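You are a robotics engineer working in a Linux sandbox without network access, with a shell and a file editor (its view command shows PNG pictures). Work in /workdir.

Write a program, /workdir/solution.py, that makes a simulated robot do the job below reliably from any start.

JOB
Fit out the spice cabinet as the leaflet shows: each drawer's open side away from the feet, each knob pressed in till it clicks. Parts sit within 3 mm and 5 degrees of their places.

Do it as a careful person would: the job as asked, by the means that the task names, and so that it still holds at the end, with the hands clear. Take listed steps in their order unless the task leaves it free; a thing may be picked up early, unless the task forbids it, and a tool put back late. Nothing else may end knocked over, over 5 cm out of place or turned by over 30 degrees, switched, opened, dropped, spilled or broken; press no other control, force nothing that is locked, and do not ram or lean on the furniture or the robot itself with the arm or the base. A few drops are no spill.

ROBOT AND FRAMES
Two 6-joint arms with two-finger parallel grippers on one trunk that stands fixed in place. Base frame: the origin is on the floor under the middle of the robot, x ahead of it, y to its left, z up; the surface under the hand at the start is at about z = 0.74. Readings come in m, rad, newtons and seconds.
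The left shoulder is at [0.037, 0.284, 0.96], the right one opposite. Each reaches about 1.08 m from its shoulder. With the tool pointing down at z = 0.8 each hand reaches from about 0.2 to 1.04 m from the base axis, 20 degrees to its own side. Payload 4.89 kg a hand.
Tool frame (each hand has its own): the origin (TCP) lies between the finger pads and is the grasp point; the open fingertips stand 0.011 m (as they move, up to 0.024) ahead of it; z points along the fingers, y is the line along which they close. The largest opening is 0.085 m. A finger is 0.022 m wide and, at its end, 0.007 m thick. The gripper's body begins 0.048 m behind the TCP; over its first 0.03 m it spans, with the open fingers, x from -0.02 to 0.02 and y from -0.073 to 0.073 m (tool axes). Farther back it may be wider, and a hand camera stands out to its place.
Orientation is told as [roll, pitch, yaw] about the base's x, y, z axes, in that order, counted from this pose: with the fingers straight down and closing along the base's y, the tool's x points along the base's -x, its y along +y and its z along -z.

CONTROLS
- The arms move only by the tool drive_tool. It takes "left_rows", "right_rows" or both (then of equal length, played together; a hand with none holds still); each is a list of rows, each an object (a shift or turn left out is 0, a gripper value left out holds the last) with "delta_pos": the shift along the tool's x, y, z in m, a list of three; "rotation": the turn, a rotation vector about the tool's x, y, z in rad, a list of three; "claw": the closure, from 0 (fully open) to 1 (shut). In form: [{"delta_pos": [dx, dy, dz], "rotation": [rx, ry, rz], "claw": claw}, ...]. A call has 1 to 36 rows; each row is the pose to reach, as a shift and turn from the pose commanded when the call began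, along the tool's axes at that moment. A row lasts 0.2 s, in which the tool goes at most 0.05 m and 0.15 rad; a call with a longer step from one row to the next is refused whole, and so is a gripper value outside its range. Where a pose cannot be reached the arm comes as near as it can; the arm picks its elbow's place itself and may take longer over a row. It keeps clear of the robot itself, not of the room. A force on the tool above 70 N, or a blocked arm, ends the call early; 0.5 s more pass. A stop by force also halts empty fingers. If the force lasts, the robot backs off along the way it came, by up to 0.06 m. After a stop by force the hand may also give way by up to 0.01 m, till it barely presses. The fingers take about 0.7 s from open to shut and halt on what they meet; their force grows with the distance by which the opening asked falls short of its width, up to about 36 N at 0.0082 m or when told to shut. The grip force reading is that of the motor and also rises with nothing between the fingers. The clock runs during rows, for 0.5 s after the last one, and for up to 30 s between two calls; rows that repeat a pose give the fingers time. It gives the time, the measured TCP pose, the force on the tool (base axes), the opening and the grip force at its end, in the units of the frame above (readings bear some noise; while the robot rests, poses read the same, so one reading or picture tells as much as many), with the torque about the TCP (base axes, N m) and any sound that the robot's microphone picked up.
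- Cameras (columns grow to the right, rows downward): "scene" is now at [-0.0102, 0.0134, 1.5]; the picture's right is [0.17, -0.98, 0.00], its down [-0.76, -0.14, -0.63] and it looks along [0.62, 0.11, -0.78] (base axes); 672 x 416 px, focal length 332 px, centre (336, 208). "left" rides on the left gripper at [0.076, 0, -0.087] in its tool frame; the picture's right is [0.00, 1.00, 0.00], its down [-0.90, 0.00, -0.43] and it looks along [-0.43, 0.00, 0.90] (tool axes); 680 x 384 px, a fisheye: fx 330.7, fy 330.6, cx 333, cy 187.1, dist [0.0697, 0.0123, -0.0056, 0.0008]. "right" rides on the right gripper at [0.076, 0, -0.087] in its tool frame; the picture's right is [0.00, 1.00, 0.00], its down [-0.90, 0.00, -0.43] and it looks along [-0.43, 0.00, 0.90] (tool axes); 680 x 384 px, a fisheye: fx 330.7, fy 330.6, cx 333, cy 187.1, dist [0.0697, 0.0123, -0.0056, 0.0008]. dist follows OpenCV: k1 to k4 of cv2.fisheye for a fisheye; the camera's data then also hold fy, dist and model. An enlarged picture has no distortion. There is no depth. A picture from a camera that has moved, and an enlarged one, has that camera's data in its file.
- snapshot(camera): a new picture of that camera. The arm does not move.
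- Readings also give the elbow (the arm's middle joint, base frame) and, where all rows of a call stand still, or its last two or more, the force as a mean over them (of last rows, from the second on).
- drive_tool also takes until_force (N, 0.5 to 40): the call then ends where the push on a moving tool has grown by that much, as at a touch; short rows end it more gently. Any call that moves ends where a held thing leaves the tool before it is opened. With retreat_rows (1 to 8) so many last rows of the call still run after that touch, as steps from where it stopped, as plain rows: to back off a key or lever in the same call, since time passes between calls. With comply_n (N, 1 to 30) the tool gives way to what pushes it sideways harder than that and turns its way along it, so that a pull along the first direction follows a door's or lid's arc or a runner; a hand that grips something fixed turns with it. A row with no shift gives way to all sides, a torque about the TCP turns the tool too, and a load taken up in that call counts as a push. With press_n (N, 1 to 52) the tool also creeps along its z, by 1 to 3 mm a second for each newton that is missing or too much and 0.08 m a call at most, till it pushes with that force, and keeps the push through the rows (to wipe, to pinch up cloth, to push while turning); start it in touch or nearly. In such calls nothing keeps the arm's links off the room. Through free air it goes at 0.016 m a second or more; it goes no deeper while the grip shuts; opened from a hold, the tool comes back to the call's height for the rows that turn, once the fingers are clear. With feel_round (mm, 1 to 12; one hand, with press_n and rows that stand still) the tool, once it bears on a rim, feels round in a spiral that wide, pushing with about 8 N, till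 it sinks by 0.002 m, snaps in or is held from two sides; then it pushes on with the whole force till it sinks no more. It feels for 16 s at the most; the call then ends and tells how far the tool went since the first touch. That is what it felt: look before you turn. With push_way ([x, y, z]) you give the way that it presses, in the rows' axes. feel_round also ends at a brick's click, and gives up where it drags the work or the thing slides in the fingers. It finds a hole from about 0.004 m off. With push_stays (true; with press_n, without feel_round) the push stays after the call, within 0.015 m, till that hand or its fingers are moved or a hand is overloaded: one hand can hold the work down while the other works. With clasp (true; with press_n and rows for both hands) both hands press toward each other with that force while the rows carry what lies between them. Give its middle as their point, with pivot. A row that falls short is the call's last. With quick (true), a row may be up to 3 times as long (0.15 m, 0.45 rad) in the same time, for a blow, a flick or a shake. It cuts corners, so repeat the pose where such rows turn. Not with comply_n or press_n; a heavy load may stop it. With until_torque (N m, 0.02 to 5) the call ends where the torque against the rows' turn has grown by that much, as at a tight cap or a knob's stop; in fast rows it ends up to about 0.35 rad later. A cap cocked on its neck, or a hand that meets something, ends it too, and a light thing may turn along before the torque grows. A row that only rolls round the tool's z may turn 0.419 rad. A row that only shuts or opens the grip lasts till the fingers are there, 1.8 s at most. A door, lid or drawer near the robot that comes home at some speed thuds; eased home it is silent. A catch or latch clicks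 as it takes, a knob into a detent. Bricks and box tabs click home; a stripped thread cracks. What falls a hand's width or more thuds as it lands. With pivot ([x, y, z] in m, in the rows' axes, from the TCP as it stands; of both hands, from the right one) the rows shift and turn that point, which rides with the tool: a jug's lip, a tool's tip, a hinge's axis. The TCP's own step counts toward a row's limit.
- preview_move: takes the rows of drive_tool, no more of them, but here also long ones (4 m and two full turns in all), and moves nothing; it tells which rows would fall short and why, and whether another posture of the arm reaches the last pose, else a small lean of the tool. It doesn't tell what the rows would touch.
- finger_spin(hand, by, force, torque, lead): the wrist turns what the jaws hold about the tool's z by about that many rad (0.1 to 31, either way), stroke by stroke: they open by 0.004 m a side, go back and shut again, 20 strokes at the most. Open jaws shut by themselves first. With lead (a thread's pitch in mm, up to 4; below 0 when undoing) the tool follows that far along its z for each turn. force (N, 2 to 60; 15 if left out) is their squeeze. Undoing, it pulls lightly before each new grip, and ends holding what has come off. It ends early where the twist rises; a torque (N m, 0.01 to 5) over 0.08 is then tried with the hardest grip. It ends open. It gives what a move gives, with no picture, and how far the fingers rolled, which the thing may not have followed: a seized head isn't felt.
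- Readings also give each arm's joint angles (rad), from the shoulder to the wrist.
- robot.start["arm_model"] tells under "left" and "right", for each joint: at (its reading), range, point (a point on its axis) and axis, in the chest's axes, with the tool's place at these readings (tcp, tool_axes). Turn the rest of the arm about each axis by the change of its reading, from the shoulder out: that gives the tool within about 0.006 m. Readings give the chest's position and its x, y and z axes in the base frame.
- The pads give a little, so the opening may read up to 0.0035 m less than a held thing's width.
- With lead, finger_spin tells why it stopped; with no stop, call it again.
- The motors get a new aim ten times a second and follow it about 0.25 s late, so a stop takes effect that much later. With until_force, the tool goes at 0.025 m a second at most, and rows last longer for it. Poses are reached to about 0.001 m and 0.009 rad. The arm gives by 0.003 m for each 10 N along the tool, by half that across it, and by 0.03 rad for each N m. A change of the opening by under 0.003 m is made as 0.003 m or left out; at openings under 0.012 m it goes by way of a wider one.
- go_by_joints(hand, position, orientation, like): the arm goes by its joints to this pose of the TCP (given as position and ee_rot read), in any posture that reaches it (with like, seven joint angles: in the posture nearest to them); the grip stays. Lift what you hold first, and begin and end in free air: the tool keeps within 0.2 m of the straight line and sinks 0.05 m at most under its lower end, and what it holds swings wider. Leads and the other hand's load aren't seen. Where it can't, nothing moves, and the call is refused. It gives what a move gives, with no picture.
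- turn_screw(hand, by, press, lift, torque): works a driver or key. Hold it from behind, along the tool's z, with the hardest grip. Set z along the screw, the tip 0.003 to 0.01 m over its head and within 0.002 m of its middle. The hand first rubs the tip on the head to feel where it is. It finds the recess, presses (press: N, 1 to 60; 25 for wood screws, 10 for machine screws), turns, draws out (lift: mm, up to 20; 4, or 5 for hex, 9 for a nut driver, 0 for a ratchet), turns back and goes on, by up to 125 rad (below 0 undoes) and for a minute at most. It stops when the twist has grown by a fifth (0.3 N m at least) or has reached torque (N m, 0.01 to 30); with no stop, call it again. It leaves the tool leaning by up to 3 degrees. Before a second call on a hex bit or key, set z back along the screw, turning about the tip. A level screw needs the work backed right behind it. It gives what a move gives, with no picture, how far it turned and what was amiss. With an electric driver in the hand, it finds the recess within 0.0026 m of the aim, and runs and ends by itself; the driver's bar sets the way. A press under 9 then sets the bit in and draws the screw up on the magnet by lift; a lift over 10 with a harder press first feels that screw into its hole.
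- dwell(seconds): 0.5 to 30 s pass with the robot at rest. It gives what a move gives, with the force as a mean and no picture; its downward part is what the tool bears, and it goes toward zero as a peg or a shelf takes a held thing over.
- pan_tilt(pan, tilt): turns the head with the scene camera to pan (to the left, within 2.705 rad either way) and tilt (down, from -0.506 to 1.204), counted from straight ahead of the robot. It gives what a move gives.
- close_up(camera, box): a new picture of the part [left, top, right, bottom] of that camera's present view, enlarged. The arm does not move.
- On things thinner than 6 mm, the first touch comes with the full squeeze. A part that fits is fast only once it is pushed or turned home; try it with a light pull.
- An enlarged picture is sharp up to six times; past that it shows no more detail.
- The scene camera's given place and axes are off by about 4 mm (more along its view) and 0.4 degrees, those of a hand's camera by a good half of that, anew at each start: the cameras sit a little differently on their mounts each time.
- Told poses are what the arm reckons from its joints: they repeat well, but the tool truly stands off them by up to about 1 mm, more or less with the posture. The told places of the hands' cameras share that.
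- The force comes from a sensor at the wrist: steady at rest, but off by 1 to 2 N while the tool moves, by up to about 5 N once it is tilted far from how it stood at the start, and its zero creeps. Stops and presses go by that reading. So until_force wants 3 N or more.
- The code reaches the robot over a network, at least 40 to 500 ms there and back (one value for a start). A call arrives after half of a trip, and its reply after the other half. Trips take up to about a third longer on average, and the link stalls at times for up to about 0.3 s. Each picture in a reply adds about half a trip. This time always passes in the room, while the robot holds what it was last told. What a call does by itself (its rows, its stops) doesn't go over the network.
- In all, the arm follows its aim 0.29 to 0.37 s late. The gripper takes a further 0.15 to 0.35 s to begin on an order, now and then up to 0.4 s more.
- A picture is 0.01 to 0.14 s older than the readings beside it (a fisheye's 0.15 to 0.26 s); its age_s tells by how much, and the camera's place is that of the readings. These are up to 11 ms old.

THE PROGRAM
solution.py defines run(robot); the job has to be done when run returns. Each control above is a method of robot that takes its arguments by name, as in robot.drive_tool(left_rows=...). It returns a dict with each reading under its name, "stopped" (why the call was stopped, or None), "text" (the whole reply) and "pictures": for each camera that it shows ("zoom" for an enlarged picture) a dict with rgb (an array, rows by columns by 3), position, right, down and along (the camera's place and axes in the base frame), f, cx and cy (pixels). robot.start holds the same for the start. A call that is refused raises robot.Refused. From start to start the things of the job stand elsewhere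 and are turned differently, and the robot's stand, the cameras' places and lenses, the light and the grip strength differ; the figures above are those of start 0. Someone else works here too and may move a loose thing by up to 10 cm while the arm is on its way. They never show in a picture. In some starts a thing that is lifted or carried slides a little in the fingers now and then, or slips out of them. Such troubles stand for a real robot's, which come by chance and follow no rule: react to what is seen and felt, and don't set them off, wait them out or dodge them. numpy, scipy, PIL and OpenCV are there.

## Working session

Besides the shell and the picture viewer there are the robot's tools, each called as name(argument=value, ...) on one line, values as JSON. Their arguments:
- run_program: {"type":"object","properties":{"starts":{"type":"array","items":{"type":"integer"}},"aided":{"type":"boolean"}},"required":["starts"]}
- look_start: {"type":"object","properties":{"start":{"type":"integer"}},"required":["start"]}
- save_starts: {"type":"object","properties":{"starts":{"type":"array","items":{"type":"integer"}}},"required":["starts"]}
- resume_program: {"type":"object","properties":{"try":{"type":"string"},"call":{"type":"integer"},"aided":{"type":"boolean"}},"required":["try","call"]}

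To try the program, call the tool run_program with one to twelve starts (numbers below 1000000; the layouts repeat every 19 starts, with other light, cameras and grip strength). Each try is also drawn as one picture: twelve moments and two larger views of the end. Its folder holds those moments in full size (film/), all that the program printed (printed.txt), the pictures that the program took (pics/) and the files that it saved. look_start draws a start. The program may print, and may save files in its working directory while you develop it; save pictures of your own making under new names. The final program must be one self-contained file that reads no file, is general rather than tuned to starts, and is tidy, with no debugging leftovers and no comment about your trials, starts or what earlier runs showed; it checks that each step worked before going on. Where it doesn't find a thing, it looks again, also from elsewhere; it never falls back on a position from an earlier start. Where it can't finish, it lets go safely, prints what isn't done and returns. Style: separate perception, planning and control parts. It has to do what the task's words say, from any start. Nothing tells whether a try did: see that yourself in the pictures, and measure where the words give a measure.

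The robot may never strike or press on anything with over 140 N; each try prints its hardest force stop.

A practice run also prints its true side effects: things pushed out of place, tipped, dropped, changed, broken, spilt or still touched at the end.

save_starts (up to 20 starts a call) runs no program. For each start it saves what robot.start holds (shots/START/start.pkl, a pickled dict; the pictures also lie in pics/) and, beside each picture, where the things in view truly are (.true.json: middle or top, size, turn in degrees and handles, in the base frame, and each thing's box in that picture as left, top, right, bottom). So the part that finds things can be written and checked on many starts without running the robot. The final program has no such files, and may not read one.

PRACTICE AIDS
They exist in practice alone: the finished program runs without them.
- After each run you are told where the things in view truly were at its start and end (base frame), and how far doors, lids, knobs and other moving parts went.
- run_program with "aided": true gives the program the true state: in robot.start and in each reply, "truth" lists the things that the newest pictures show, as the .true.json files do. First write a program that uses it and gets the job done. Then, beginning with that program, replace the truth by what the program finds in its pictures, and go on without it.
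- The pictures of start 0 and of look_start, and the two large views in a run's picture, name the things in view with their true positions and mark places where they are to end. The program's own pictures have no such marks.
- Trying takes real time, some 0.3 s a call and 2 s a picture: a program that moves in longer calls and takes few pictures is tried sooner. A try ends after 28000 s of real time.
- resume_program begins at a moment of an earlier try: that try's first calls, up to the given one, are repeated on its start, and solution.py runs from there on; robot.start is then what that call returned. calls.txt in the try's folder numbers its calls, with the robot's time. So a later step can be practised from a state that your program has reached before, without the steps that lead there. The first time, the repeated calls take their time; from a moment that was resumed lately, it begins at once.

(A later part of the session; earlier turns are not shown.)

```bash
cd /workdir && sed -n 205,321p src/b_models.py; sed -n 1,130p src/c_perception.py
```

```text
            ends = np.array([(5 * face, middle + 3.4 * side, z) for z in (-35, 35)]) * MM
            edges.append((*ends, np.array([face, 0, 0]), np.array([0, -side, 0]), 0.3 * MM))
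    shelf = Shape(name, [(solid, RED)], edges, 9, spins=(0, 180), walls=[solid - [[0, 0, 0], [0, 0, 0.3 * MM]]])
    shelf.grooves = np.array([np.isin(GROOVE_PLACES, grooves) for grooves in (toward_cornice, toward_feet)])
    return shelf


def make_partition():
    solid = box((-25.6, 25.6), (-3, 3), (-35, 35))
    return Shape("partition", [(solid, RED)], box_edges(solid, 1.3), 6)


def make_drawer(name, width):
    """Origin at the knob's hole in the front; x points to the open side."""
    half = width / 2
    front = box((-25.4, 25.4), (-half - 1.8, half + 1.8), (-9, 0))
    body = box((-22.4, 22.4), (-half, half), (-77, -9))
    sides = [box((-22.4, 22.4), (side * (half - 4), side * half), (-77, -9)) for side in (-1, 1)]
    back = box((-22.4, 22.4), (-half, half), (-77, -72))
    bottom = box((-22.4, -18.4), (-half, half), (-77, -9))
    edges = box_edges(front, 1.1) + ring(3.4, -0.3, 14, outward=-1)
    for start, end, first, second, _ in box_edges(body, 0):
        if min(start[2], end[2]) < -10 * MM:
            edges.append((start, end, first, second, (0.4 if start[2] != end[2] else 3.0) * MM))
    across, ahead = np.eye(3)[1], np.eye(3)[0]
    for side in (-1, 1):
        ends = np.array([(22.4, side * (half - 4), z) for z in (-72, -9)]) * MM
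        edges.append((*ends, ahead, -side * across, 0.4 * MM))
    edges.append((*np.array([(22.4, side * (half - 4), -72) for side in (-1, 1)]) * MM,
                  ahead, UP, 0.4 * MM))
    return Shape(name, [(front, BLUE), (body, WOOD)], edges, 8 + width / 40,
                 spins=(0, 180, 90, 270) if width < 70 else (0, 180),
                 walls=[front - [[0, 0, 0], [0, 0, 0.5 * MM]], back, bottom] + sides)


def make_slab(name, colour, size, spacing):
    """A plain board with its origin in the middle of its top face."""
    solid = box((-size[0] / 2, size[0] / 2), (-size[1] / 2, size[1] / 2), (-size[2], 0))
    return Shape(name, [(solid, colour)], box_edges(solid, 0.2, "Z"), spacing)


CARCASS = make_carcass()
LOWER_SHELF = make_shelf("one-groove shelf", (0,), ())
UPPER_SHELF = make_shelf("three-groove shelf", (-32, 32), (0,))
PARTITION = make_partition()
SMALL_DRAWER = make_drawer("small drawer", 56.8)
MEDIUM_DRAWER = make_drawer("medium drawer", 88.8)
LONG_DRAWER = make_drawer("long drawer", 184.8)
KNOB = Knob()
MAT = make_slab("mat", GREY, (330, 840, 9), 40)
RACK = make_slab("rack", WOOD, (22, 265, 10), 10)
LEAFLET = make_slab("leaflet", WHITE, (297, 420, 3), 25)
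LEAFLET_ON_STAND = shift(z=5.5 * MM) @ turn(y=-61 * DEG) @ shift(148.5 * MM)
SHELVES = (LOWER_SHELF, UPPER_SHELF)
BOARDS = SHELVES + (PARTITION,)
DRAWERS = (SMALL_DRAWER, MEDIUM_DRAWER, LONG_DRAWER)
KIT = {LOWER_SHELF: 1, UPPER_SHELF: 1, PARTITION: 3, LONG_DRAWER: 1, MEDIUM_DRAWER: 2, SMALL_DRAWER: 3, KNOB: 6}

# How each part usually rests on a level top, and the ways in which it can be laid there, the best one first.
USUAL = {shape: turn(y=93 * DEG) if shape is KNOB else np.eye(4) for shape in KIT}
RESTS = {shape: [np.eye(4), turn(x=np.pi / 2), turn(x=-np.pi / 2), turn(y=np.pi / 2), turn(y=-np.pi / 2), turn(x=np.pi)]
         for shape in KIT}
RESTS[PARTITION] = [turn(x=np.pi / 2), turn(y=np.pi / 2), np.eye(4)]
RESTS[KNOB] = [USUAL[KNOB], np.eye(4), turn(y=np.pi)]

# The blocks on the mat that keep a board standing, in that board's frame.
HOLDERS = {shape: Shape("holder", [(box(*spans(side), (-35, -24)), WOOD) for side in (-1, 1)], [], 20)
           for shape, spans in ((LOWER_SHELF, lambda side: ((-13, 13), (side * 65, side * 76))),
                                (UPPER_SHELF, lambda side: ((-13, 13), (side * 65, side * 76))),
                                (PARTITION, lambda side: ((side * 10, side * 22), (-11, 11))))}

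# The leaflet's layout, in the carcass's frame.
SHELF_PLACES = [(LOWER_SHELF, shift(-28 * MM, 0, -35 * MM)), (UPPER_SHELF, shift(28 * MM, 0, -35 * MM))]
PARTITION_PLACES = [(PARTITION, shift(x * MM, y * MM, -35 * MM)) for x, y in ((0, 0), (56, -32), (56, 32))]
DRAWER_PLACES = [(shape, shift(x * MM, y * MM, 9 * MM)) for shape, x, y in (
    (SMALL_DRAWER, 56, -64), (SMALL_DRAWER, 56, 64), (SMALL_DRAWER, 56, 0),
    (MEDIUM_DRAWER, 0, -48), (MEDIUM_DRAWER, 0, 48), (LONG_DRAWER, -56, 0))]

FULL_OPENING = 0.085
POINTING_DOWN = turn(y=np.pi)
CAMERA_ON_TOOL = pose((0.076, 0, -0.087), np.array([(0, 1, 0), (-0.9028, 0, -0.43), (-0.43, 0, 0.9028)]).T)


def fingertip(gap):
    """How far the fingertips stand ahead of the TCP; the fingers swing forward as they shut."""
    return min(0.024, np.sqrt(0.0571 ** 2 - (0.0376 - (FULL_OPENING - gap) / 2) ** 2) - 0.032)


def finger_boxes(gap):
    """Boxes round the pads, fingers and knuckles, in the tool's frame."""
    inner, tip = gap / 2 / MM, fingertip(gap) / MM
    return np.array([box((-wide, wide), (side * (inner + near), side * (inner + far)), (tip - back, tip - front))
                     for side in (-1, 1) for wide, near, far, front, back in (
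                         (11.5, 0, 7, 0, 38), (11.5, 0, 14, 5, 45), (20, -2, 33, 40, 62), (20, -20, 50, 58, 110))])


def hand_spheres(gap):
    """Spheres that cover the hand, in the tool's frame: x, y, z, radius, and 1 on the pads."""
    inner, tip = gap / 2 / MM, fingertip(gap) / MM
    spheres = []
    for side in (-1, 1):
        spheres += [(x, side * (inner + y), tip, 0, 1) for x in (-10.5, -5, 0, 5, 10.5) for y in (0, 6.5)]
        spheres += [(x, side * (inner + 3.3), tip - z, 3.3, 1) for x in (-8.3, 0, 8.3) for z in (3.3, 10, 18, 26, 34)]
        spheres += [(x, side * (inner + 9.5), tip - z, 4.2, 1) for x in (-7.5, 0, 7.5) for z in (10, 18, 27, 36)]
        knuckle = np.array([inner + 25, tip - 50])
        elbow = np.array([55 + 0.25 * inner, -67 - 0.62 * inner])
        joint, root = np.array([inner + 8, tip - 46]), np.array([13, -77])
        for share in (0, 0.33, 0.67, 1):
            y, z = knuckle + share * (elbow - knuckle)
            spheres += [(x, side * y, z, 8.5, 0) for x in (-7, 7)]
        for share in (0, 0.3, 0.6):
            y, z = joint + share * (root - joint)
            spheres += [(x, side * y, z, 7, 0) for x in (-13.5, 0, 13.5)]
        spheres += [(0, side * 12, -69, 21, 0), (0, side * 26, -84, 20, 0)]
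        spheres += [(x, side * 9, z, 13, 0) for x, z in ((-49, -89), (-49, -107), (76, -95), (84, -91), (86, -102))]
    spheres += [(0, 0, z, 41, 0) for z in (-118, -145, -172, -200)] + [(50, 0, -115, 12, 0), (65, 0, -108, 12, 0)]
    return np.array(spheres) * [MM, MM, MM, MM, 1]


# ======================================================================================
# Perception
# ======================================================================================

RANDOM = np.random.default_rng(0)


class Thing:
    """A shape at a pose; boxes, if given, stand in for the shape as an obstacle."""

    def __init__(self, shape, frame, boxes=None):
        self.shape, self.frame = shape, frame
        self.boxes = shape.boxes if boxes is None else boxes
        self.belief = 1.0

    def become(self, other):
        self.shape, self.frame, self.boxes, self.belief = other.shape, other.frame, other.boxes, other.belief

    @property
    def middle(self):
        return apply(self.frame, self.shape.middle)

    def distance(self, points):
        return box_distance(apply(inverse(self.frame), points), self.boxes)

    def grown(self, length):
        return Thing(self.shape, self.frame, self.boxes + [[-length], [length]])

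    def blocks(self, eye, points):
        back = inverse(self.frame)
        return sight_blocked(apply(back, eye), apply(back, points), self.boxes)


def chroma(rgb):
    """Logarithms of red over green and of green over blue."""
    return -np.diff(np.log(rgb.astype(np.float32) + 4), axis=-1)


class Mount:
    """What has been learnt of one camera: how it sits in its mount, and how the grey mat looks in it."""

    def __init__(self):
        self.error = np.zeros(6)
        self.grey = np.array([-0.02, 0.1])
        self.level = 80.0


class View:
    """An undistorted picture, with the tool's pose and opening if a hand carries the camera."""

    def __init__(self, picture, mount, tool=None, gap=None):
        self.rgb, self.mount, self.tool, self.gap = picture["rgb"], mount, tool, gap
        axes = np.stack([picture[name] for name in ("right", "down", "along")], axis=1)
        self.told = pose(picture["position"], Rotation.from_matrix(axes).as_matrix())
        self.focal = picture["f"]
        self.centre = np.array([picture["cx"], picture["cy"]]) - 0.5
        self.size = np.array(self.rgb.shape[1::-1])
        self.mount_axes = np.kron(np.eye(2), (self.told if tool is None else tool)[:3, :3])
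        self.correction, self.screens = np.eye(4), []
        smooth = cv2.GaussianBlur(self.rgb.astype(np.float32), (0, 0), 0.9)
        red, green, blue = cv2.split(np.log(smooth + 14))
        self.contrast = cv2.merge([np.log(smooth.mean(2) + 14), 2 * (red - green), 1.4 * (green - blue)])
        ripple = np.abs(np.diff(cv2.blur(self.contrast, (1, 7))[::4, ::2], axis=1))[:, ::2]
        grain = cv2.medianBlur(np.minimum(1000 * ripple, 255).astype(np.uint8), 7).astype(np.float32) / 1000
        self.trust = cv2.resize(0.009 / np.maximum(grain, 0.009), tuple(self.size))
        self._labels = None

    @property
    def camera(self):
        return self.correction @ nudged(self.told, self.mount_axes @ self.mount.error)

    @property
    def eye(self):
        return self.camera[:3, 3]

    def project(self, points):
        camera = self.camera
        local = (points - camera[:3, 3]) @ camera[:3, :3]
        depth = np.maximum(local[..., 2], 1e-6)
        return self.centre + self.focal * local[..., :2] / depth[..., None], depth

    def rays(self, pixels):
        flat = (np.asarray(pixels, float) - self.centre) / self.focal
        return unit(np.concatenate([flat, np.ones(flat.shape[:-1] + (1,))], -1)) @ self.camera[:3, :3].T

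    def on_level(self, pixels, height):
        """Where the rays of some pixels meet a level plane."""
        rays, eye = self.rays(pixels), self.eye
        return eye + rays * (height - eye[2]) / np.minimum(rays[..., 2:], -1e-3)

    def inside(self, pixels, margin=0):
        return ((pixels >= margin) & (pixels <= self.size - 1 - margin)).all(-1)

    def hidden(self, points, things=()):
        """Whether the hand's own fingers or one of the things is in front of each point."""
        eye = self.eye
        blocked = np.zeros(points.shape[:-1], bool)
        if self.tool is not None:
            back = inverse(self.correction @ self.tool)
            fingers = finger_boxes(self.gap) + np.array([[-1], [1]]) * [0.7 * MM, 0.3 * MM, 0.7 * MM]
            blocked |= sight_blocked(apply(back, eye), apply(back, points), fingers)
        short = points + unit(eye - points) * 1.5 * MM
        for thing in [*things, *self.screens]:
            blocked |= thing.blocks(eye, short)
        return blocked

    def behind(self, things, distance):
        """Small mask of where the fingers or one of the things come within a distance of the camera."""
        coarse = np.stack(np.meshgrid(*(np.arange(2, size, 5) for size in self.size)), -1)
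        return self.hidden(self.eye + distance * self.rays(coarse), things).astype(np.uint8)

    @property
    def labels(self):
        """The colour class of each pixel."""
        if self._labels is None:
            smooth = cv2.GaussianBlur(self.rgb.astype(np.float32), (0, 0), 1.3)
            redness, yellowness = np.moveaxis(chroma(smooth) - self.mount.grey, -1, 0)
            labels = np.full(redness.shape, OTHER, np.uint8)
            labels[(np.abs(redness - 0.03) < 0.15) & (np.abs(yellowness) < 0.19)] = GREY
            labels[(redness > 0.12) & (yellowness > 0.19)] = WOOD
            labels[(redness > 0.21 + 0.38 * yellowness) & (yellowness > 0.03)] = RED
            glaring = (redness < -0.06) & (yellowness < -0.17) & (smooth[..., 2] > 0.8 * self.mount.level)
            labels[(redness < -0.2) & (yellowness < -0.06) | glaring] = BLUE
            labels[(smooth.max(-1) < 26) & (labels != BLUE)] = DARK
            labels[(redness > -0.015) & self._stands_out(smooth[..., 0], labels == GREY)] = WHITE
            self._labels = labels
        return self._labels
```

```bash
cd /workdir && cat src/d_scene.py
```

```text
# ---- Finding the fixed things ---------------------------------------------------------

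MAT_LEVEL = TABLE_HEIGHT + MAT_THICKNESS
POSSIBLE, LIKELY, SURE = 0.57, 0.67, 0.78


def blobs(mask, least_area):
    """Pixel lists of a mask's connected parts, the largest first."""
    count, index, stats, _ = cv2.connectedComponentsWithStats(mask.astype(np.uint8))
    order = [part for part in 1 + np.argsort(-stats[1:count, cv2.CC_STAT_AREA])
             if stats[part, cv2.CC_STAT_AREA] >= least_area]
    return [np.argwhere(index == part)[:, ::-1] for part in order]


def find_carcass(view):
    """The carcass's pose, from the large red patches of a picture of the table, or None."""
    found = []
    for pixels in blobs(view.labels == RED, 1000)[:3]:
        near = view.on_level(pixels.mean(0), MAT_LEVEL + CARCASS_DEPTH / 2)
        frames = guesses(CARCASS, view, pixels.mean(0), (MAT_LEVEL, MAT_LEVEL), 300, np.eye(4))
        rough = colour_search(CARCASS, frames, [view], [], (MAT_LEVEL, MAT_LEVEL), spreads((12, 12, 0), (0, 0, 10)))[0][0]
        merits = [colour_merits(view, CARCASS, near, [])]
        for spin in CARCASS.spins:
            frame = fit(CARCASS, rough @ spin, [view], spreads((8, 8, 1), (0.3, 0.3, 3)))
            found.append((support(CARCASS, frame, [view]), colour_scores(CARCASS, frame[None], [view], merits)[0], frame))
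        agreed, _, frame = max(found, key=lambda entry: entry[0] * entry[1])
        if agreed > 0.55:
            return frame
    return None


def find_slab(shape, view, frames):
    """The best of many poses for a board that is wood on a plain ground, or plain on wood; or None."""
    wood = cv2.blur((view.labels == WOOD).astype(np.float32), (5, 5)) * (1 if shape.colour == WOOD else -1)
    edges = shape.edges[::max(1, len(shape.edges) // 50)]
    reach = min(10 * MM, 0.3 * np.ptp(shape.corners[:, 0])) * unit((edges[:, 6:9] + edges[:, 9:12]) * [1, 1, 0])

    def scores(trials):
        total = 0
        for side in (-1, 1):
            pixels = view.project(apply(trials, edges[:, :3] + side * reach))[0]
            column, row = np.moveaxis(np.clip(pixels, 0, view.size - 1).astype(int), -1, 0)
            total = total - side * wood[row, column].mean(1)
        return total

    for scale in (1, 0.6, 0.3, 0.15):
        frames = frames[np.argsort(-scores(frames))[:60]]
        steps = RANDOM.normal(size=(1200, 6)) * spreads((12, 20, 0), (0, 0, 3)) * scale
        frames = np.r_[frames, [nudged(frame, step) for frame, step in zip(itertools.cycle(frames), steps)]]
    merit = scores(frames)
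    return frames[merit.argmax()] if merit.max() > 0.2 else None


def find_fixtures(carcass, wide, views):
    """The mat under the carcass, the leaflet behind it and the knobs' rack, as far as they are found."""
    found = []
    for shape, stand, low, high, tolerance in (
            (MAT, shift(z=MAT_THICKNESS), (-0.1, -0.25, -0.2), (0.1, 0.25, 0.2), spreads((3, 3, 0), (0, 0, 0.5))),
            (LEAFLET, LEAFLET_ON_STAND, (0.12, -0.4, -0.5), (0.5, 0.4, 0.5), spreads((5, 5, 1), (0.3, 0.5, 1.5))),
            (RACK, shift(z=MAT_THICKNESS + 10 * MM), (-0.2, -0.4, -0.2), (0.2, 0.4, 0.2),
             spreads((3, 5, 0), (0, 0, 1)))):
        x, y, angle = RANDOM.uniform(low, high, (15000, 3)).T
        frames = np.tile(np.eye(4), (len(x), 1, 1))
        frames[:, :3, :3] = Rotation.from_rotvec(np.outer(angle, UP)).as_matrix()
        frames[:, :3, 3] = np.c_[x, y, np.full(len(x), -CARCASS_DEPTH - MAT_THICKNESS)]
        frame = find_slab(shape, wide, carcass.frame @ frames @ stand)
        if frame is not None:
            found.append(Thing(shape, fit(shape, frame, [wide] + views, tolerance, [carcass])))
    return found


# ---- Finding the parts ----------------------------------------------------------------

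def share_seen(thing, view, things):
    """How much of a thing's near side is in a picture and not hidden."""
    points, normals = apply(thing.frame, thing.shape.points), thing.shape.normals @ thing.frame[:3, :3].T
    weights = np.maximum((unit(view.eye - points) * normals).sum(1), 0) * thing.shape.areas
    return weights @ (view.inside(view.project(points)[0]) & ~view.hidden(points, things)) / weights.sum()


def colour_share(thing, views, things):
    """How much of what should show of a thing's main block has its colour; a knob in shade looks grey."""
    shape, agreed, total = thing.shape, 0.0, 1e-9
    main = shape.colours == shape.colour
    points, normals = apply(thing.frame, shape.points[main]), shape.normals[main] @ thing.frame[:3, :3].T
    for view in views:
        pixels = view.project(points)[0]
        seen = view.inside(pixels) & ~view.hidden(points, things)
        if shape in DRAWERS:
            seen &= ~sight_blocked(apply(inverse(thing.frame), view.eye), shape.points[main], shape.boxes[1:] * 0.99)
        labels = view.labels[tuple(pixels[seen].round().astype(int).T[::-1])]
        weights = (np.maximum((unit(view.eye - points) * normals).sum(1), 0) * shape.areas[main])[seen]
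        agreed += weights @ ((labels == shape.colour) + 0.85 * (labels == GREY) * (shape is KNOB))
        total += weights @ (labels != DARK)
    return agreed / total


def hollowness(thing, views, things):
    """How much darker than their rims the two long sides of a drawer look inside: open side first."""
    half = thing.shape.boxes[1][1, 1]
    depths = np.linspace(-64, -20, 8) * MM
    rim = [(y, z) for y in (-half + 2 * MM, half - 2 * MM) for z in depths]
    inner = [(y, z) for y in (-half + 7 * MM, half - 7 * MM) for z in depths]
    results = []
    for side in (1, -1):
        rim_points, inner_points = (apply(thing.frame, [(side * 22.4 * MM, y, z) for y, z in part])
                                    for part in (rim, inner))
        drops = []
        for view in views:
            eye = apply(inverse(thing.frame), view.eye)
            (rim_pixels, depth), (inner_pixels, _) = view.project(rim_points), view.project(inner_points)
            seen = (view.inside(rim_pixels) & view.inside(inner_pixels) & ~view.hidden(rim_points, things)
                    & ~view.hidden(inner_points, things) & (depth / view.focal < 1.1 * MM)
                    & (side * unit(eye - thing.shape.middle - [side * 22.4 * MM, 0, 0])[0] > 0.25))
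            bright, dark = (view.contrast[(*pixels[seen].round().astype(int).T[::-1], 0)]
                            for pixels in (rim_pixels, inner_pixels))
            drops += list(bright - dark)
        results.append(np.mean(drops) if len(drops) >= 6 else None)
    return results


def edge_votes(thing, views, things):
    """Number of a thing's edge points that the views show, less the number that they lack."""
    return sum((2 * EdgeProbe(view, thing.shape, thing.frame, 1.2 * MM, things).agreement() - 1).sum() for view in views)


def settled(thing, views, things, spread):
    """The thing fitted to the views' edges; a knob's frame is spun to keep its y axis level."""
    frame = fit(thing.shape, thing.frame, views, spread, things)
    if thing.shape is KNOB:
        frame = frame @ turn(z=np.arctan2(-frame[2, 1], -frame[2, 0]))
    return Thing(thing.shape, frame)


def groove_signs(thing, views, things):
    """For both faces of a shelf and each place of a groove: above 0 where one shows, below 0 where none does."""
    along, signs = np.arange(-56, 56.1, 0.5), np.zeros((2, len(GROOVE_PLACES)))
    zones = np.abs(along[2:-2] - np.array(GROOVE_PLACES)[:, None]) < 6
    for (row, face), view in itertools.product(enumerate((1, -1)), views):
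        if face * unit(apply(inverse(thing.frame), view.eye))[0] < 0.15:
            continue
        points = apply(thing.frame, np.stack(np.meshgrid(5 * face, along, np.linspace(-31, 31, 32)), -1)[:, 0] * MM)
        pixels = view.project(points)[0]
        seen = view.inside(pixels) & ~view.hidden(points, things)
        seen = seen[4:] & seen[:-4]
        shades = cv2.remap(view.contrast[..., 0], pixels.astype(np.float32), None, cv2.INTER_LINEAR)
        slopes = np.abs(((shades[4:] - shades[:-4]) * seen).sum(1)) / np.maximum(seen.sum(1), 1)
        clear = seen.sum(1) >= 8
        plain = slopes[clear & ~zones.any(0)]
        for column, zone in enumerate(zones):
            if clear[zone].all() and len(plain) > 30:
                signs[row, column] += np.clip(np.log(slopes[zone].max() / (3 * np.quantile(plain, 0.9) + 0.01)), -0.7, 0.7)
    return signs


def best_match(thing, views, things):
    """The thing as the kind of shelf, and turned the way, that its grooves bear out; as it is, in case of doubt."""
    if thing.shape not in SHELVES:
        return thing
    signs = groove_signs(thing, views, things)
    best, best_merit = thing, (signs * thing.shape.grooves).sum() + 0.35
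    for shape, (spin, order) in itertools.product(SHELVES, ((0, 1), (np.pi, -1))):
        merit = (signs[::order] * shape.grooves).sum()
        if merit + 0.01 * (shape is thing.shape) > best_merit:
            best, best_merit = Thing(shape, thing.frame @ turn(z=spin)), merit + 0.01 * (shape is thing.shape)
    return best


def plausibility(thing, views, things):
    """From 0 to 1: how well colours and edges bear a thing out."""
    return colour_share(thing, views, things) * np.sqrt(support(thing.shape, thing.frame, views, things))


def polished(thing, views, things, spread):
    """The thing fitted to the views, turned the way that they bear out best, with its plausibility."""
    spins = (0, np.pi / 2) if thing.shape is SMALL_DRAWER else (0,)
    fits = [settled(Thing(thing.shape, thing.frame @ turn(z=spin)), views, things, spread * (1 + spin)) for spin in spins]
    best = best_match(max(fits, key=lambda match: edge_votes(match, views, things)), views, things)
    best.belief = plausibility(best, views, things)
    return best


def overlap(thing, others):
    """How deep a thing reaches into the others."""
    points = apply(thing.frame, np.r_[thing.shape.points, [thing.shape.middle]])
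    return -min([0.0] + [other.distance(points).min() for other in others])


# ---- Finding a board by its straight edges, where colour does not set it off -----------

def straight_edges(view):
    """The straight edges in a picture, as pairs of end pixels."""
    detector = cv2.createLineSegmentDetector(cv2.LSD_REFINE_STD, 0.7, 0.8, 0.9)
    pictures = (60 * (view.contrast[..., 0] - 2.2), 128 + 60 * cv2.GaussianBlur(view.contrast[..., 2], (0, 0), 1.2))
    found = [detector.detect(np.clip(picture, 0, 255).astype(np.uint8))[0] for picture in pictures]
    ends = np.concatenate([lines.reshape(-1, 2, 2) for lines in found if lines is not None] + [np.zeros((0, 2, 2))])
    return ends[np.linalg.norm(ends[:, 1] - ends[:, 0], axis=1) > 18]


class EdgeMap:
    """How near each pixel of a view is to a straight edge of each direction."""

    SECTORS = 12

    def __init__(self, view):
        self.view, self.ends = view, straight_edges(view)
        self.distances = np.full((self.SECTORS, *view.size[::-1]), 255, np.uint8)
        for ends, sector in zip(self.ends, self._sectors(self.ends[:, 1] - self.ends[:, 0])):
            for nearby in (np.floor(sector), np.ceil(sector)):
                cv2.line(self.distances[int(nearby) % self.SECTORS], *ends.round().astype(int).tolist(), 0)
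        self.distances = np.array([cv2.distanceTransform(layer, cv2.DIST_L2, 3) for layer in self.distances])

    def _sectors(self, steps):
        return np.arctan2(steps[..., 1], steps[..., 0]) * self.SECTORS / np.pi

    def merits(self, points, directions, tolerance):
        """From 0 to 1: how well an edge of the picture lies on each bit of an edge in the room."""
        pixels, depth = self.view.project(points)
        sectors = self._sectors(self.view.project(points + MM * directions)[0] - pixels).round().astype(int)
        column, row = np.moveaxis(np.clip(pixels + 0.5, 0, self.view.size - 1).astype(int), -1, 0)
        away = self.distances[sectors % self.SECTORS, row, column] * depth / self.view.focal
        return np.maximum(0, 1 - np.square(np.minimum(away / tolerance, 1))) * self.view.inside(pixels)


def edges_in_room(maps, things, count):
    """The longest straight edges that three views or more agree on and no known thing has, as pairs of ends."""
    found = []
    for first, second in itertools.permutations(maps, 2):
        rays, other_rays = first.view.rays(first.ends), second.view.rays(second.ends)
        planes, other_planes = (unit(np.cross(both[:, 0], both[:, 1])) for both in (rays, other_rays))
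        index, other = np.nonzero(np.abs(planes @ other_planes.T) < 0.98)
        reach = ((other_planes[other] @ (second.view.eye - first.view.eye))[:, None]
                 / np.einsum("nej,nj->ne", rays[index], other_planes[other]))
        ends = first.view.eye + reach[..., None] * rays[index]
        length = np.linalg.norm(ends[:, 1] - ends[:, 0], axis=1)
        found.append(ends[(np.abs(ends[..., 2] - TABLE_HEIGHT - 0.11) < 0.11).all(1) & (np.abs(length - 0.11) < 0.092)])
    ends = np.concatenate(found)
    spans = ends[:, 1:] - ends[:, :1]
    points = ends[:, :1] + spans * np.linspace(0.05, 0.95, 7)[:, None]
    shown = np.sort([edges.merits(points, unit(spans), 1.5 * MM).mean(1) for edges in maps], axis=0)
    ends, points, shown = ends[shown[-3] > 0.4], points[shown[-3] > 0.4], shown[:, shown[-3] > 0.4]
    free = np.median(np.min([thing.distance(points) for thing in things], axis=0), axis=1) > 2 * MM
    free &= np.sum([~edges.view.hidden(points[:, 3], things) for edges in maps], axis=0) >= 3
    merits = free * np.sqrt(np.linalg.norm(ends[:, 1] - ends[:, 0], axis=1)) * np.square(shown.sum(0))
    chosen = []
    for index in np.argsort(-merits)[:free.sum()]:
        if len(chosen) < count and all(np.linalg.norm(np.cross(
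                ends[index] - start, unit(end - start)), axis=1).max() > 2 * MM for start, end in chosen):
            chosen.append(ends[index])
    return chosen


def poses_on_edge(shape, start, end):
    """The poses of a board at which one of its edges covers a line."""
    half, length, frames = shape.boxes[0][1], np.linalg.norm(end - start), []
    rolls = np.tile(np.eye(4), (120, 1, 1))
    rolls[:, :3, :3] = Rotation.from_rotvec(np.outer(np.arange(120) * 3 * DEG, UP)).as_matrix()
    for axis, side in itertools.product(np.flatnonzero(2 * half > length - 4 * MM), (1, -1)):
        corner = half * np.roll((0, 1, side), axis)
        play = max(half[axis] - length / 2, 0)
        for slide in np.linspace(-play, play, 1 + int(play / (3 * MM))):
            frames.append(frame_along((start + end) / 2, end - start) @ rolls @ shift(z=slide)
                          @ turn(*swing(np.eye(3)[axis], UP)) @ pose(-corner))
    return np.concatenate(frames + [np.zeros((0, 4, 4))])


def edge_scores(shape, frames, maps):
    """How well the straight edges of some views bear out each of many poses of a board."""
    edges = shape.edges[np.linspace(0, len(shape.edges) - 1, 48).astype(int)]
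    points = apply(frames, edges[:, :3])
    directions, first, second = (edges[:, column:column + 3] @ np.swapaxes(frames[:, :3, :3], 1, 2) for column in (3, 6, 9))
    scores = np.zeros(len(frames))
    for edge_map in maps:
        sight = edge_map.view.eye - points
        seen = ((first * sight).sum(-1) > 0) | ((second * sight).sum(-1) > 0)
        scores += (edge_map.merits(points, directions, 4 * MM) * seen).sum(1)
    return scores


def trace_board(shape, maps, things):
    """The board that best accounts for the straight edges which no known thing has, or None."""
    views, screens = [edges.view for edges in maps], [thing for thing in things if thing.shape is not MAT]
    cores = np.array(list(itertools.product((-1, 0, 1), repeat=3))) * (shape.boxes[0][1] - 2.5 * MM)
    candidates = []
    for start, end in edges_in_room(maps, things, 16):
        frames = poses_on_edge(shape, start, end)
        for thing in things:
            frames = frames[thing.distance(apply(frames, cores)).min(1) > 0]
        frames = frames[apply(frames, cores)[..., 2].min(1) > TABLE_HEIGHT]
        if len(frames):
            scores = edge_scores(shape, frames, maps)
            candidates.append((scores.max(), frames[scores.argmax()]))
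    boards = [polished(Thing(shape, frame), views, screens, spreads(2, 2))
              for _, frame in sorted(candidates, key=lambda candidate: -candidate[0])[:5]]
    return max((board for board in boards if board.belief > LIKELY and overlap(board, things) < 3 * MM),
               key=lambda board: edge_votes(board, views, screens), default=None)


# ---- Keeping track ----------------------------------------------------------------------

def in_hand(part, views, tool, things):
    """A part that is pinched at about a pose, fitted to the views; it may have sunk or swung between the pads."""
    shape, closing = part.shape, tool[:3, 1]
    level = unit(np.cross(closing, UP))
    play = 2.5 if shape is KNOB else 0.25
    sunk, swung = (fit(shape, part.frame, views, spread, things, np.c_[level, closing, np.cross(level, closing)])
                   for spread in (spreads((0.7, 0.4, 3), (play, 0.6 + play, play)),
                                  spreads((5, 0.5, 6), (2 * play, 8 + 2 * play, 2 * play))))
    has_swung = support(shape, swung, views, things) > support(shape, sunk, views, things) + 0.05
    found = Thing(shape, swung if has_swung else sunk)
    found.belief = support(shape, found.frame, views[:1], things)
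    return found


def is_reversed(part, views, things):
    """Whether the side of a part that is meant for the feet shows the wrong grooves, or is open."""
    if part.shape in DRAWERS:
        return (hollowness(part, views, things)[1] or 0) > 0.2
    return best_match(part, views, things) is not part


def align(view, anchor, things):
    """Correct a view so that a known thing appears where it is; return that correction."""
    seen_at = fit(anchor.shape, anchor.frame, [view], spreads((0.8, 0.8, 0.6), (0.02, 0.02, 0.25)), things)
    correction = anchor.frame @ inverse(seen_at)
    view.correction = correction @ view.correction
    return correction


class Seat:
    """A place, in the frame of the thing that takes it, where a part of a shape is to end."""

    def __init__(self, shape, anchor, place):
        self.shape, self.anchor, self.place, self.part = shape, anchor, place, None

    @property
    def frame(self):
        return self.anchor.frame @ self.place

    @property
    def top(self):
        return apply(self.frame, self.shape.corners[:, 2].max() * UP)


class Scene:
    """Where the carcass, the things round it, the loose parts and the fitted parts are."""

    def __init__(self, carcass):
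        self.carcass = Thing(CARCASS, carcass)
        self.fixtures, self.loose, self.fitted = [], [], []

    def things(self, but=None):
        return [thing for thing in [self.carcass] + self.fixtures + self.fitted + self.loose if thing is not but]

    def screens(self, but=None):
        """The things that may hide a part."""
        return [thing for thing in self.things(but) if thing.shape is not MAT]

    def follow_carcass(self, view):
        """Move the carcass and what is in it to where a view shows it; return whether the view bears that out."""
        screens, before = self.screens(self.carcass), self.carcass.frame
        if len(EdgeProbe(view, CARCASS, before, MM, screens).points) < 50:
            return True
        for spread in (spreads((1.5, 1.5, 0), (0, 0, 0.5)), spreads((8, 8, 0), (0, 0, 3))):
            frame = fit(CARCASS, before, [view], spread, screens)
            if support(CARCASS, frame, [view], screens) > 0.6:
                self.move_carcass(frame)
                return True
        return False

    def move_carcass(self, frame):
        motion = frame @ inverse(self.carcass.frame)
        for thing in [self.carcass] + self.fitted:
            thing.frame = motion @ thing.frame

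    def add_holders(self):
        """Note the blocks that stay behind when a standing board is taken."""
        for thing in self.loose:
            if thing.shape in HOLDERS and abs(thing.frame[2, 2]) > 0.98:
                foot = np.r_[thing.frame[:2, 3], self.carcass.frame[2, 3] - CARCASS_DEPTH + 35 * MM]
                self.fixtures.append(Thing(HOLDERS[thing.shape], pose(foot) @ turn(z=heading(thing.frame))))

    def ground(self, points, radius, things):
        """Lowest and highest level at which something near the points could rest on the table or the things."""
        heights = np.arange(TABLE_HEIGHT, TABLE_HEIGHT + 0.1, MM)
        columns = np.array([[(*point[:2] + radius * np.array(step), height) for height in heights]
                            for point in points for step in itertools.product((-1, 0, 1), repeat=2)])
        solid = np.min([thing.distance(columns) for thing in things if thing.shape is not LEAFLET], axis=0) < 0.5 * MM
        levels = np.where(solid, heights, TABLE_HEIGHT).max(1)
        return levels.min(), levels.max()

    def unexplained(self, view, colour):
        """Patches of a colour that no known thing accounts for: a pixel, its width, and whether it is all in view."""
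        known = [thing.grown(3 * MM) for thing in self.things() if thing.shape.colour == colour]
        known += [Thing(LEAFLET, thing.frame, thing.boxes + [[0.04 * (colour == BLUE), 0, 0], [0, 0, 0]])
                  for thing in self.fixtures if thing.shape is LEAFLET]
        mask = (view.labels == colour) & ~cv2.resize(view.behind(known, 2.0), tuple(view.size)).astype(bool)
        depth = cv2.distanceTransform(np.pad(mask, 1).astype(np.uint8), cv2.DIST_L2, 3)[1:-1, 1:-1]
        seeds = []
        for pixels in blobs(mask, 30):
            widths = depth[pixels[:, 1], pixels[:, 0]]
            core = pixels[widths > 0.8 * widths.max()]
            seed = core[np.argmin(np.linalg.norm(core - core.mean(0), axis=1))]
            point = view.on_level(seed, MAT_LEVEL + 0.02)
            size = np.linalg.norm(point - view.eye) / view.focal
            slim, least = (4.5, 130) if colour == WHITE else (3, 300)
            if (widths.max() * size > slim * MM and len(pixels) * size ** 2 > least * MM ** 2
                    and (colour != WHITE or widths.max() * size < 16 * MM)
                    and 0.2 < point[0] < 1.05 and abs(point[1]) < 0.75):
                seeds.append((seed, widths.max(), view.inside(pixels, 12).all()))
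        return seeds

    def identify(self, view, pixel, shapes, views):
        """The part, of one of the shapes, that best accounts for a pixel; or None."""
        low, high = (view.on_level(pixel, MAT_LEVEL + height) for height in (0.02, 0.11))
        things = self.screens()
        solid = [thing for thing in things if thing.shape is LEAFLET or thing not in self.fixtures]
        best, best_merit = None, 0
        for usual in (True, False):
            for shape in shapes:
                heights = self.ground([low] if usual else [low, high], min(shape.radius, 0.03),
                                      [thing for thing in self.things() if not usual or thing not in self.loose])
                frames = guesses(shape, view, pixel, heights, 400 if usual else 2000, USUAL[shape] if usual else None)
                seeing = [other for other in views if other is view
                          or other.inside(other.project(apply(frames, shape.boxes[:1].mean(1)).mean((0, 1)))[0], 10)]
                size = 0.25 * min(shape.radius, 0.03) / MM
                spread = spreads(size, (0, 0, 15) if usual else 15)
                for frame, score in colour_search(shape, frames, seeing, things, heights, spread, 2 if usual else 3):
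                    if score > best_merit:
                        thing = polished(Thing(shape, frame), seeing, things, spreads(1.5, 3 if shape is KNOB else 1.5))
                        merit = score * thing.belief ** 4
                        if thing.belief > POSSIBLE and merit > best_merit and overlap(thing, solid) < 4 * MM:
                            best, best_merit = thing, merit
            if best is not None and best.belief > SURE + 0.05:
                break
        return best

    def lacks(self, shapes):
        """Whether a part of one of the shapes has not been found for sure."""
        found = sum(thing.shape in shapes and thing.belief > LIKELY for thing in self.loose + self.fitted)
        return found < sum(KIT[shape] for shape in shapes)

    def recheck(self, views, near):
        """Fit anew the loose parts that the views don't bear out; take out and return those left in doubt."""
        doubtful = []
        for thing in list(self.loose):
            others = self.screens(thing)
            central = near is not None and np.linalg.norm(thing.middle - near) < 0.01
            seeing = [view for view in views if share_seen(thing, view, others) > (0.3 if central else 0.8)]
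            if seeing and plausibility(thing, seeing, others) < (1 if central else SURE if thing.belief < SURE else POSSIBLE):
                thing.become(polished(thing, seeing, others, spreads(3, 3)))
                if thing.belief < SURE:
                    self.loose.remove(thing)
                    doubtful.append(thing)
        return doubtful

    def add(self, thing):
        """Note a part that may well be there, unless a likelier one takes up its room."""
        if thing is not None and thing.belief > POSSIBLE:
            rivals = [other for other in self.loose if max(overlap(thing, [other]), overlap(other, [thing])) > 2.7 * MM]
            if all(other.belief < thing.belief for other in rivals):
                self.loose = [other for other in self.loose if other not in rivals] + [thing]

    def update(self, views, near=None):
        """Check the loose parts that the views show, and add those that are lacking or lie near a point."""
        doubtful = self.recheck(views, near)
        for shapes in (DRAWERS, BOARDS, (KNOB,)):
            colour = shapes[0].colour
            seeds = [(whole, width, view, pixel) for view in views for pixel, width, whole in self.unexplained(view, colour)]
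            for whole, _, view, pixel in sorted(seeds, key=lambda seed: seed[:2], reverse=True):
                close = near is not None and np.linalg.norm(view.on_level(pixel, near[2]) - near) < 0.09
                alike = [thing.grown(2 * MM) for thing in self.loose if thing.shape in shapes]
                if (close or self.lacks(shapes) and (whole or near is None)) and not view.hidden(
                        view.eye + 2 * view.rays([pixel]), alike)[0]:
                    self.add(self.identify(view, pixel, [shape for shape in shapes if shape is not UPPER_SHELF], views))
        if len(views) >= 3 and self.lacks(BOARDS):
            maps = [EdgeMap(view) for view in views]
            for shapes in (SHELVES, (PARTITION,)):
                if self.lacks(shapes):
                    self.add(trace_board(shapes[0], maps, [thing for thing in self.things() if thing.belief > LIKELY]))
        for thing in doubtful:
            self.add(thing)

    def refine(self, thing, views):
        """Fit a loose part closely, and turn a drawer's frame to its open side; return whether that is known."""
        others = self.screens(thing)
        thing.become(polished(thing, views, others, spreads(1.5, 2)))
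        if thing.shape not in DRAWERS:
            return True
        ahead, behind = hollowness(thing, views, others)
        lead = (0.2 if ahead is None else ahead) - (0.2 if behind is None else behind)
        if lead < 0:
            thing.frame = thing.frame @ turn(z=np.pi)
        return abs(lead) > (0.25 if None not in (ahead, behind) else 0.15)
```

run_program(starts=[4,6,10,11], aided=true)

```text
start 4: the program ran to its end; ended at 1472 s after 674 calls; force stops 0; side effects: none; picture: runs/017_start4/film.png
truly, at the start (base frame, m): three-groove shelf middle [0.735, -0.275, 0.784], turned -90.0 degrees; one-groove shelf middle [0.675, -0.275, 0.784], turned -90.0 degrees; partition middle [0.595, -0.205, 0.784], turned -90.0 degrees; partition middle [0.595, -0.275, 0.784], turned -90.0 degrees; partition middle [0.595, -0.345, 0.784], turned -90.0 degrees; small spice drawer middle [0.725, 0.368, 0.787], turned -90.0 degrees; small spice drawer middle [0.725, 0.275, 0.787], turned -90.0 degrees; small spice drawer middle [0.808, 0.078, 0.784], turned -164.0 degrees; medium spice drawer middle [0.625, 0.34, 0.787], turned -90.0 degrees; medium spice drawer middle [0.611, 0.218, 0.787], turned 47.0 degrees; long spice drawer middle [0.479, 0.304, 0.787], turned -103.0 degrees; peg knob middle [0.465, -0.019, 0.76], turned 52.0 degrees; peg knob middle [0.606, -0.163, 0.76], turned 11.0 degrees; peg knob middle [0.49, -0.174, 0.761], turned -168.0 degrees; peg knob middle [0.555, -0.16, 0.76], turned 45.0 degrees; peg knob middle [0.538, -0.332, 0.76], turned 23.0 degrees
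truly, at the end (base frame, m): three-groove shelf middle [0.657, 0.004, 0.79], turned -91.0 degrees; one-groove shelf middle [0.601, 0.005, 0.79], turned -91.0 degrees; partition middle [0.629, 0.004, 0.79], turned -91.0 degrees; partition middle [0.685, -0.029, 0.79], turned 88.0 degrees; partition middle [0.697, 0.039, 0.78], turned 179.0 degrees; small spice drawer middle [0.725, 0.368, 0.787], turned -90.0 degrees; small spice drawer middle [0.725, 0.275, 0.787], turned -90.0 degrees; small spice drawer middle [0.808, 0.078, 0.784], turned -164.0 degrees; medium spice drawer middle [0.625, 0.34, 0.787], turned -90.0 degrees; medium spice drawer middle [0.61, 0.226, 0.787], turned 38.0 degrees; long spice drawer middle [0.479, 0.304, 0.787], turned -103.0 degrees; peg knob middle [0.465, -0.019, 0.76], turned 52.0 degrees; peg knob middle [0.606, -0.163, 0.76], turned 11.0 degrees; peg knob middle [0.49, -0.174, 0.761], turned -135.0 degrees; peg knob middle [0.555, -0.16, 0.76], turned 45.0 degrees; peg knob middle [0.538, -0.332, 0.76], turned 23.0 degrees
the one-groove shelf has slipped
the three-groove shelf has slipped
the partition has slipped
the partition has slipped
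the partition has slipped
the right arm has no clear way
the partition is not where it was seen
the fingers did not get hold of the partition
the partition is not where it was seen
the partition is not where it was seen
Not fitted: 1 x partition, 1 x long drawer, 2 x medium drawer, 3 x small drawer, 6 x knob

start 6: the program ran to its end; ended at 1626 s after 780 calls; force stops 0; side effects: none; picture: runs/017_start6/film.png
truly, at the start (base frame, m): three-groove shelf middle [0.685, -0.275, 0.784], turned -90.0 degrees; one-groove shelf middle [0.625, -0.275, 0.784], turned -90.0 degrees; partition middle [0.545, -0.205, 0.784], turned -90.0 degrees; partition middle [0.545, -0.275, 0.784], turned -90.0 degrees; partition middle [0.545, -0.345, 0.784], turned -90.0 degrees; small spice drawer middle [0.635, 0.372, 0.787], turned -2.0 degrees; small spice drawer middle [0.649, 0.278, 0.787], turned -109.0 degrees; small spice drawer middle [0.77, 0.057, 0.781], turned -64.0 degrees; medium spice drawer middle [0.425, 0.324, 0.787], turned -92.0 degrees; medium spice drawer middle [0.551, 0.204, 0.787], turned 167.0 degrees; long spice drawer middle [0.423, 0.168, 0.787], turned -85.0 degrees; peg knob middle [0.439, -0.169, 0.76], turned 64.0 degrees; peg knob middle [0.489, -0.223, 0.76], turned 127.0 degrees; peg knob middle [0.412, -0.236, 0.76], turned 78.0 degrees; peg knob middle [0.572, -0.143, 0.76], turned 20.0 degrees; peg knob middle [0.726, -0.269, 0.76], turned 30.0 degrees
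truly, at the end (base frame, m): three-groove shelf middle [0.607, -0.004, 0.79], turned -90.0 degrees; one-groove shelf middle [0.551, -0.003, 0.79], turned -90.0 degrees; partition middle [0.635, 0.028, 0.79], turned -90.0 degrees; partition middle [0.579, -0.003, 0.79], turned -91.0 degrees; partition middle [0.635, -0.036, 0.79], turned -90.0 degrees; small spice drawer middle [0.635, 0.372, 0.787], turned -2.0 degrees; small spice drawer middle [0.649, 0.278, 0.787], turned -109.0 degrees; small spice drawer middle [0.77, 0.057, 0.781], turned -64.0 degrees; medium spice drawer middle [0.425, 0.324, 0.787], turned -92.0 degrees; medium spice drawer middle [0.551, 0.204, 0.787], turned 167.0 degrees; long spice drawer middle [0.423, 0.168, 0.787], turned -85.0 degrees; peg knob middle [0.439, -0.169, 0.76], turned 52.0 degrees; peg knob middle [0.489, -0.223, 0.76], turned 127.0 degrees; peg knob middle [0.412, -0.236, 0.76], turned 78.0 degrees; peg knob middle [0.487, -0.163, 0.758], turned 172.0 degrees; peg knob middle [0.726, -0.269, 0.76], turned 30.0 degrees
the one-groove shelf has slipped
the right arm has no clear way
the one-groove shelf stands proud
the left arm has no clear way
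the left arm has no clear way
the three-groove shelf has slipped
the partition has slipped
the partition has slipped
the partition has slipped
the partition has slipped
there is no way to take the partition
there is no way to take the partition
the partition is no longer where it was
there is no way to take the partition
the partition has slipped
the partition has slipped
the partition is not where it was seen
the fingers did not get hold of the partition
there is no way to take the partition
the partition stands proud
the right arm has no clear way
the right arm has no clear way
the partition stands proud
the right arm has no clear way
the right arm has no clear way
the partition stands proud
the right arm has no clear way
the right arm has no clear way
Not fitted: 1 x long drawer, 2 x medium drawer, 3 x small drawer, 6 x knob

start 10: the program ran to its end; ended at 921 s after 480 calls; force stops 0; side effects: none; picture: runs/017_start10/film.png
truly, at the start (base frame, m): three-groove shelf middle [0.635, -0.325, 0.784], turned -90.0 degrees; one-groove shelf middle [0.575, -0.325, 0.784], turned -90.0 degrees; partition middle [0.495, -0.255, 0.784], turned -90.0 degrees; partition middle [0.495, -0.325, 0.784], turned -90.0 degrees; partition middle [0.495, -0.395, 0.784], turned -90.0 degrees; small spice drawer middle [0.625, 0.318, 0.787], turned -90.0 degrees; small spice drawer middle [0.606, 0.233, 0.787], turned -81.0 degrees; small spice drawer middle [0.724, -0.085, 0.78], turned -72.0 degrees; medium spice drawer middle [0.525, 0.29, 0.787], turned -90.0 degrees; medium spice drawer middle [0.378, 0.278, 0.787], turned 104.0 degrees; long spice drawer middle [0.458, 0.283, 0.787], turned 93.0 degrees; peg knob middle [0.386, -0.154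, 0.76], turned -168.0 degrees; peg knob middle [0.468, -0.224, 0.76], turned 118.0 degrees; peg knob middle [0.438, -0.337, 0.76], turned -128.0 degrees; peg knob middle [0.364, -0.34, 0.76], turned 11.0 degrees; peg knob middle [0.41, -0.388, 0.767], turned -90.0 degrees
truly, at the end (base frame, m): three-groove shelf middle [0.564, -0.051, 0.79], turned -89.0 degrees; one-groove shelf middle [0.508, -0.051, 0.79], turned -89.0 degrees; partition middle [0.495, -0.255, 0.784], turned -90.0 degrees; partition middle [0.495, -0.325, 0.784], turned -90.0 degrees; partition middle [0.495, -0.395, 0.784], turned -90.0 degrees; small spice drawer middle [0.625, 0.318, 0.787], turned -90.0 degrees; small spice drawer middle [0.606, 0.233, 0.787], turned -81.0 degrees; small spice drawer middle [0.724, -0.085, 0.78], turned -72.0 degrees; medium spice drawer middle [0.525, 0.29, 0.787], turned -90.0 degrees; medium spice drawer middle [0.378, 0.278, 0.787], turned 104.0 degrees; long spice drawer middle [0.458, 0.283, 0.787], turned 93.0 degrees; peg knob middle [0.383, -0.151, 0.76], turned 113.0 degrees; peg knob middle [0.47, -0.22, 0.76], turned 39.0 degrees; peg knob middle [0.439, -0.341, 0.76], turned -49.0 degrees; peg knob middle [0.367, -0.336, 0.76], turned 89.0 degrees; peg knob middle [0.41, -0.387, 0.767], turned -90.0 degrees
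the one-groove shelf has slipped
there is no way to take the one-groove shelf
there is no way to take the one-groove shelf
there is no way to take the one-groove shelf
there is no way to take the one-groove shelf
the three-groove shelf has slipped
the three-groove shelf stands proud
the right arm has no clear way
the right arm has no clear way
the one-groove shelf stands proud
the right arm has no clear way
the right arm has no clear way
the one-groove shelf stands proud
the right arm has no clear way
the right arm has no clear way
the one-groove shelf stands proud
the right arm has no clear way
the right arm has no clear way
the one-groove shelf stands proud
the right arm has no clear way
the right arm has no clear way
the one-groove shelf stands proud
the right arm has no clear way
the right arm has no clear way
the one-groove shelf stands proud
the right arm has no clear way
the right arm has no clear way
the one-groove shelf stands proud
Not fitted: 1 x one-groove shelf, 3 x partition, 1 x long drawer, 2 x medium drawer, 3 x small drawer, 6 x knob

start 11: the program ran to its end; ended at 1359 s after 563 calls; force stops 0; side effects: none; picture: runs/017_start11/film.png
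truly, at the start (base frame, m): three-groove shelf middle [0.635, -0.275, 0.784], turned -90.0 degrees; one-groove shelf middle [0.575, -0.275, 0.784], turned -90.0 degrees; partition middle [0.495, -0.205, 0.784], turned -90.0 degrees; partition middle [0.495, -0.275, 0.784], turned -90.0 degrees; partition middle [0.495, -0.345, 0.784], turned -90.0 degrees; small spice drawer middle [0.625, 0.368, 0.787], turned -90.0 degrees; small spice drawer middle [0.625, 0.275, 0.787], turned -90.0 degrees; small spice drawer middle [0.686, 0.183, 0.787], turned -103.0 degrees; medium spice drawer middle [0.515, 0.327, 0.787], turned -163.0 degrees; medium spice drawer middle [0.564, 0.19, 0.787], turned 15.0 degrees; long spice drawer middle [0.367, 0.13, 0.787], turned 80.0 degrees; peg knob middle [0.437, -0.29, 0.76], turned 65.0 degrees; peg knob middle [0.372, -0.155, 0.76], turned -147.0 degrees; peg knob middle [0.372, -0.095, 0.76], turned -161.0 degrees; peg knob middle [0.45, -0.238, 0.76], turned -59.0 degrees; peg knob middle [0.365, -0.305, 0.76], turned -44.0 degrees
truly, at the end (base frame, m): three-groove shelf middle [0.558, 0.0, 0.79], turned -90.0 degrees; one-groove shelf middle [0.502, 0.0, 0.79], turned -90.0 degrees; partition middle [0.579, -0.118, 0.789], turned -83.0 degrees; partition middle [0.53, 0.0, 0.79], turned -90.0 degrees; partition middle [0.586, -0.032, 0.79], turned -91.0 degrees; small spice drawer middle [0.625, 0.368, 0.787], turned -90.0 degrees; small spice drawer middle [0.625, 0.275, 0.787], turned -90.0 degrees; small spice drawer middle [0.686, 0.183, 0.787], turned -103.0 degrees; medium spice drawer middle [0.515, 0.327, 0.787], turned -163.0 degrees; medium spice drawer middle [0.564, 0.19, 0.787], turned 15.0 degrees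; long spice drawer middle [0.367, 0.13, 0.787], turned 80.0 degrees; peg knob middle [0.441, -0.29, 0.76], turned -14.0 degrees; peg knob middle [0.369, -0.153, 0.76], turned 134.0 degrees; peg knob middle [0.369, -0.092, 0.76], turned 120.0 degrees; peg knob middle [0.454, -0.238, 0.76], turned 20.0 degrees; peg knob middle [0.364, -0.308, 0.76], turned -123.0 degrees
the one-groove shelf has slipped
the three-groove shelf has slipped
the partition has slipped
the partition has slipped
there is no way to take the partition
the partition is not where it was seen
the partition is no longer where it was
there is no way to take the partition
the partition is not where it was seen
the partition is not where it was seen
the partition is not where it was seen
there is no way to take the partition
the partition is no longer where it was
there is no way to take the partition
there is no way to take the partition
there is no way to take the partition
there is no way to take the partition
there is no way to take the partition
there is no way to take the partition
there is no way to take the partition
Not fitted: 1 x partition, 1 x long drawer, 2 x medium drawer, 3 x small drawer, 6 x knob
```

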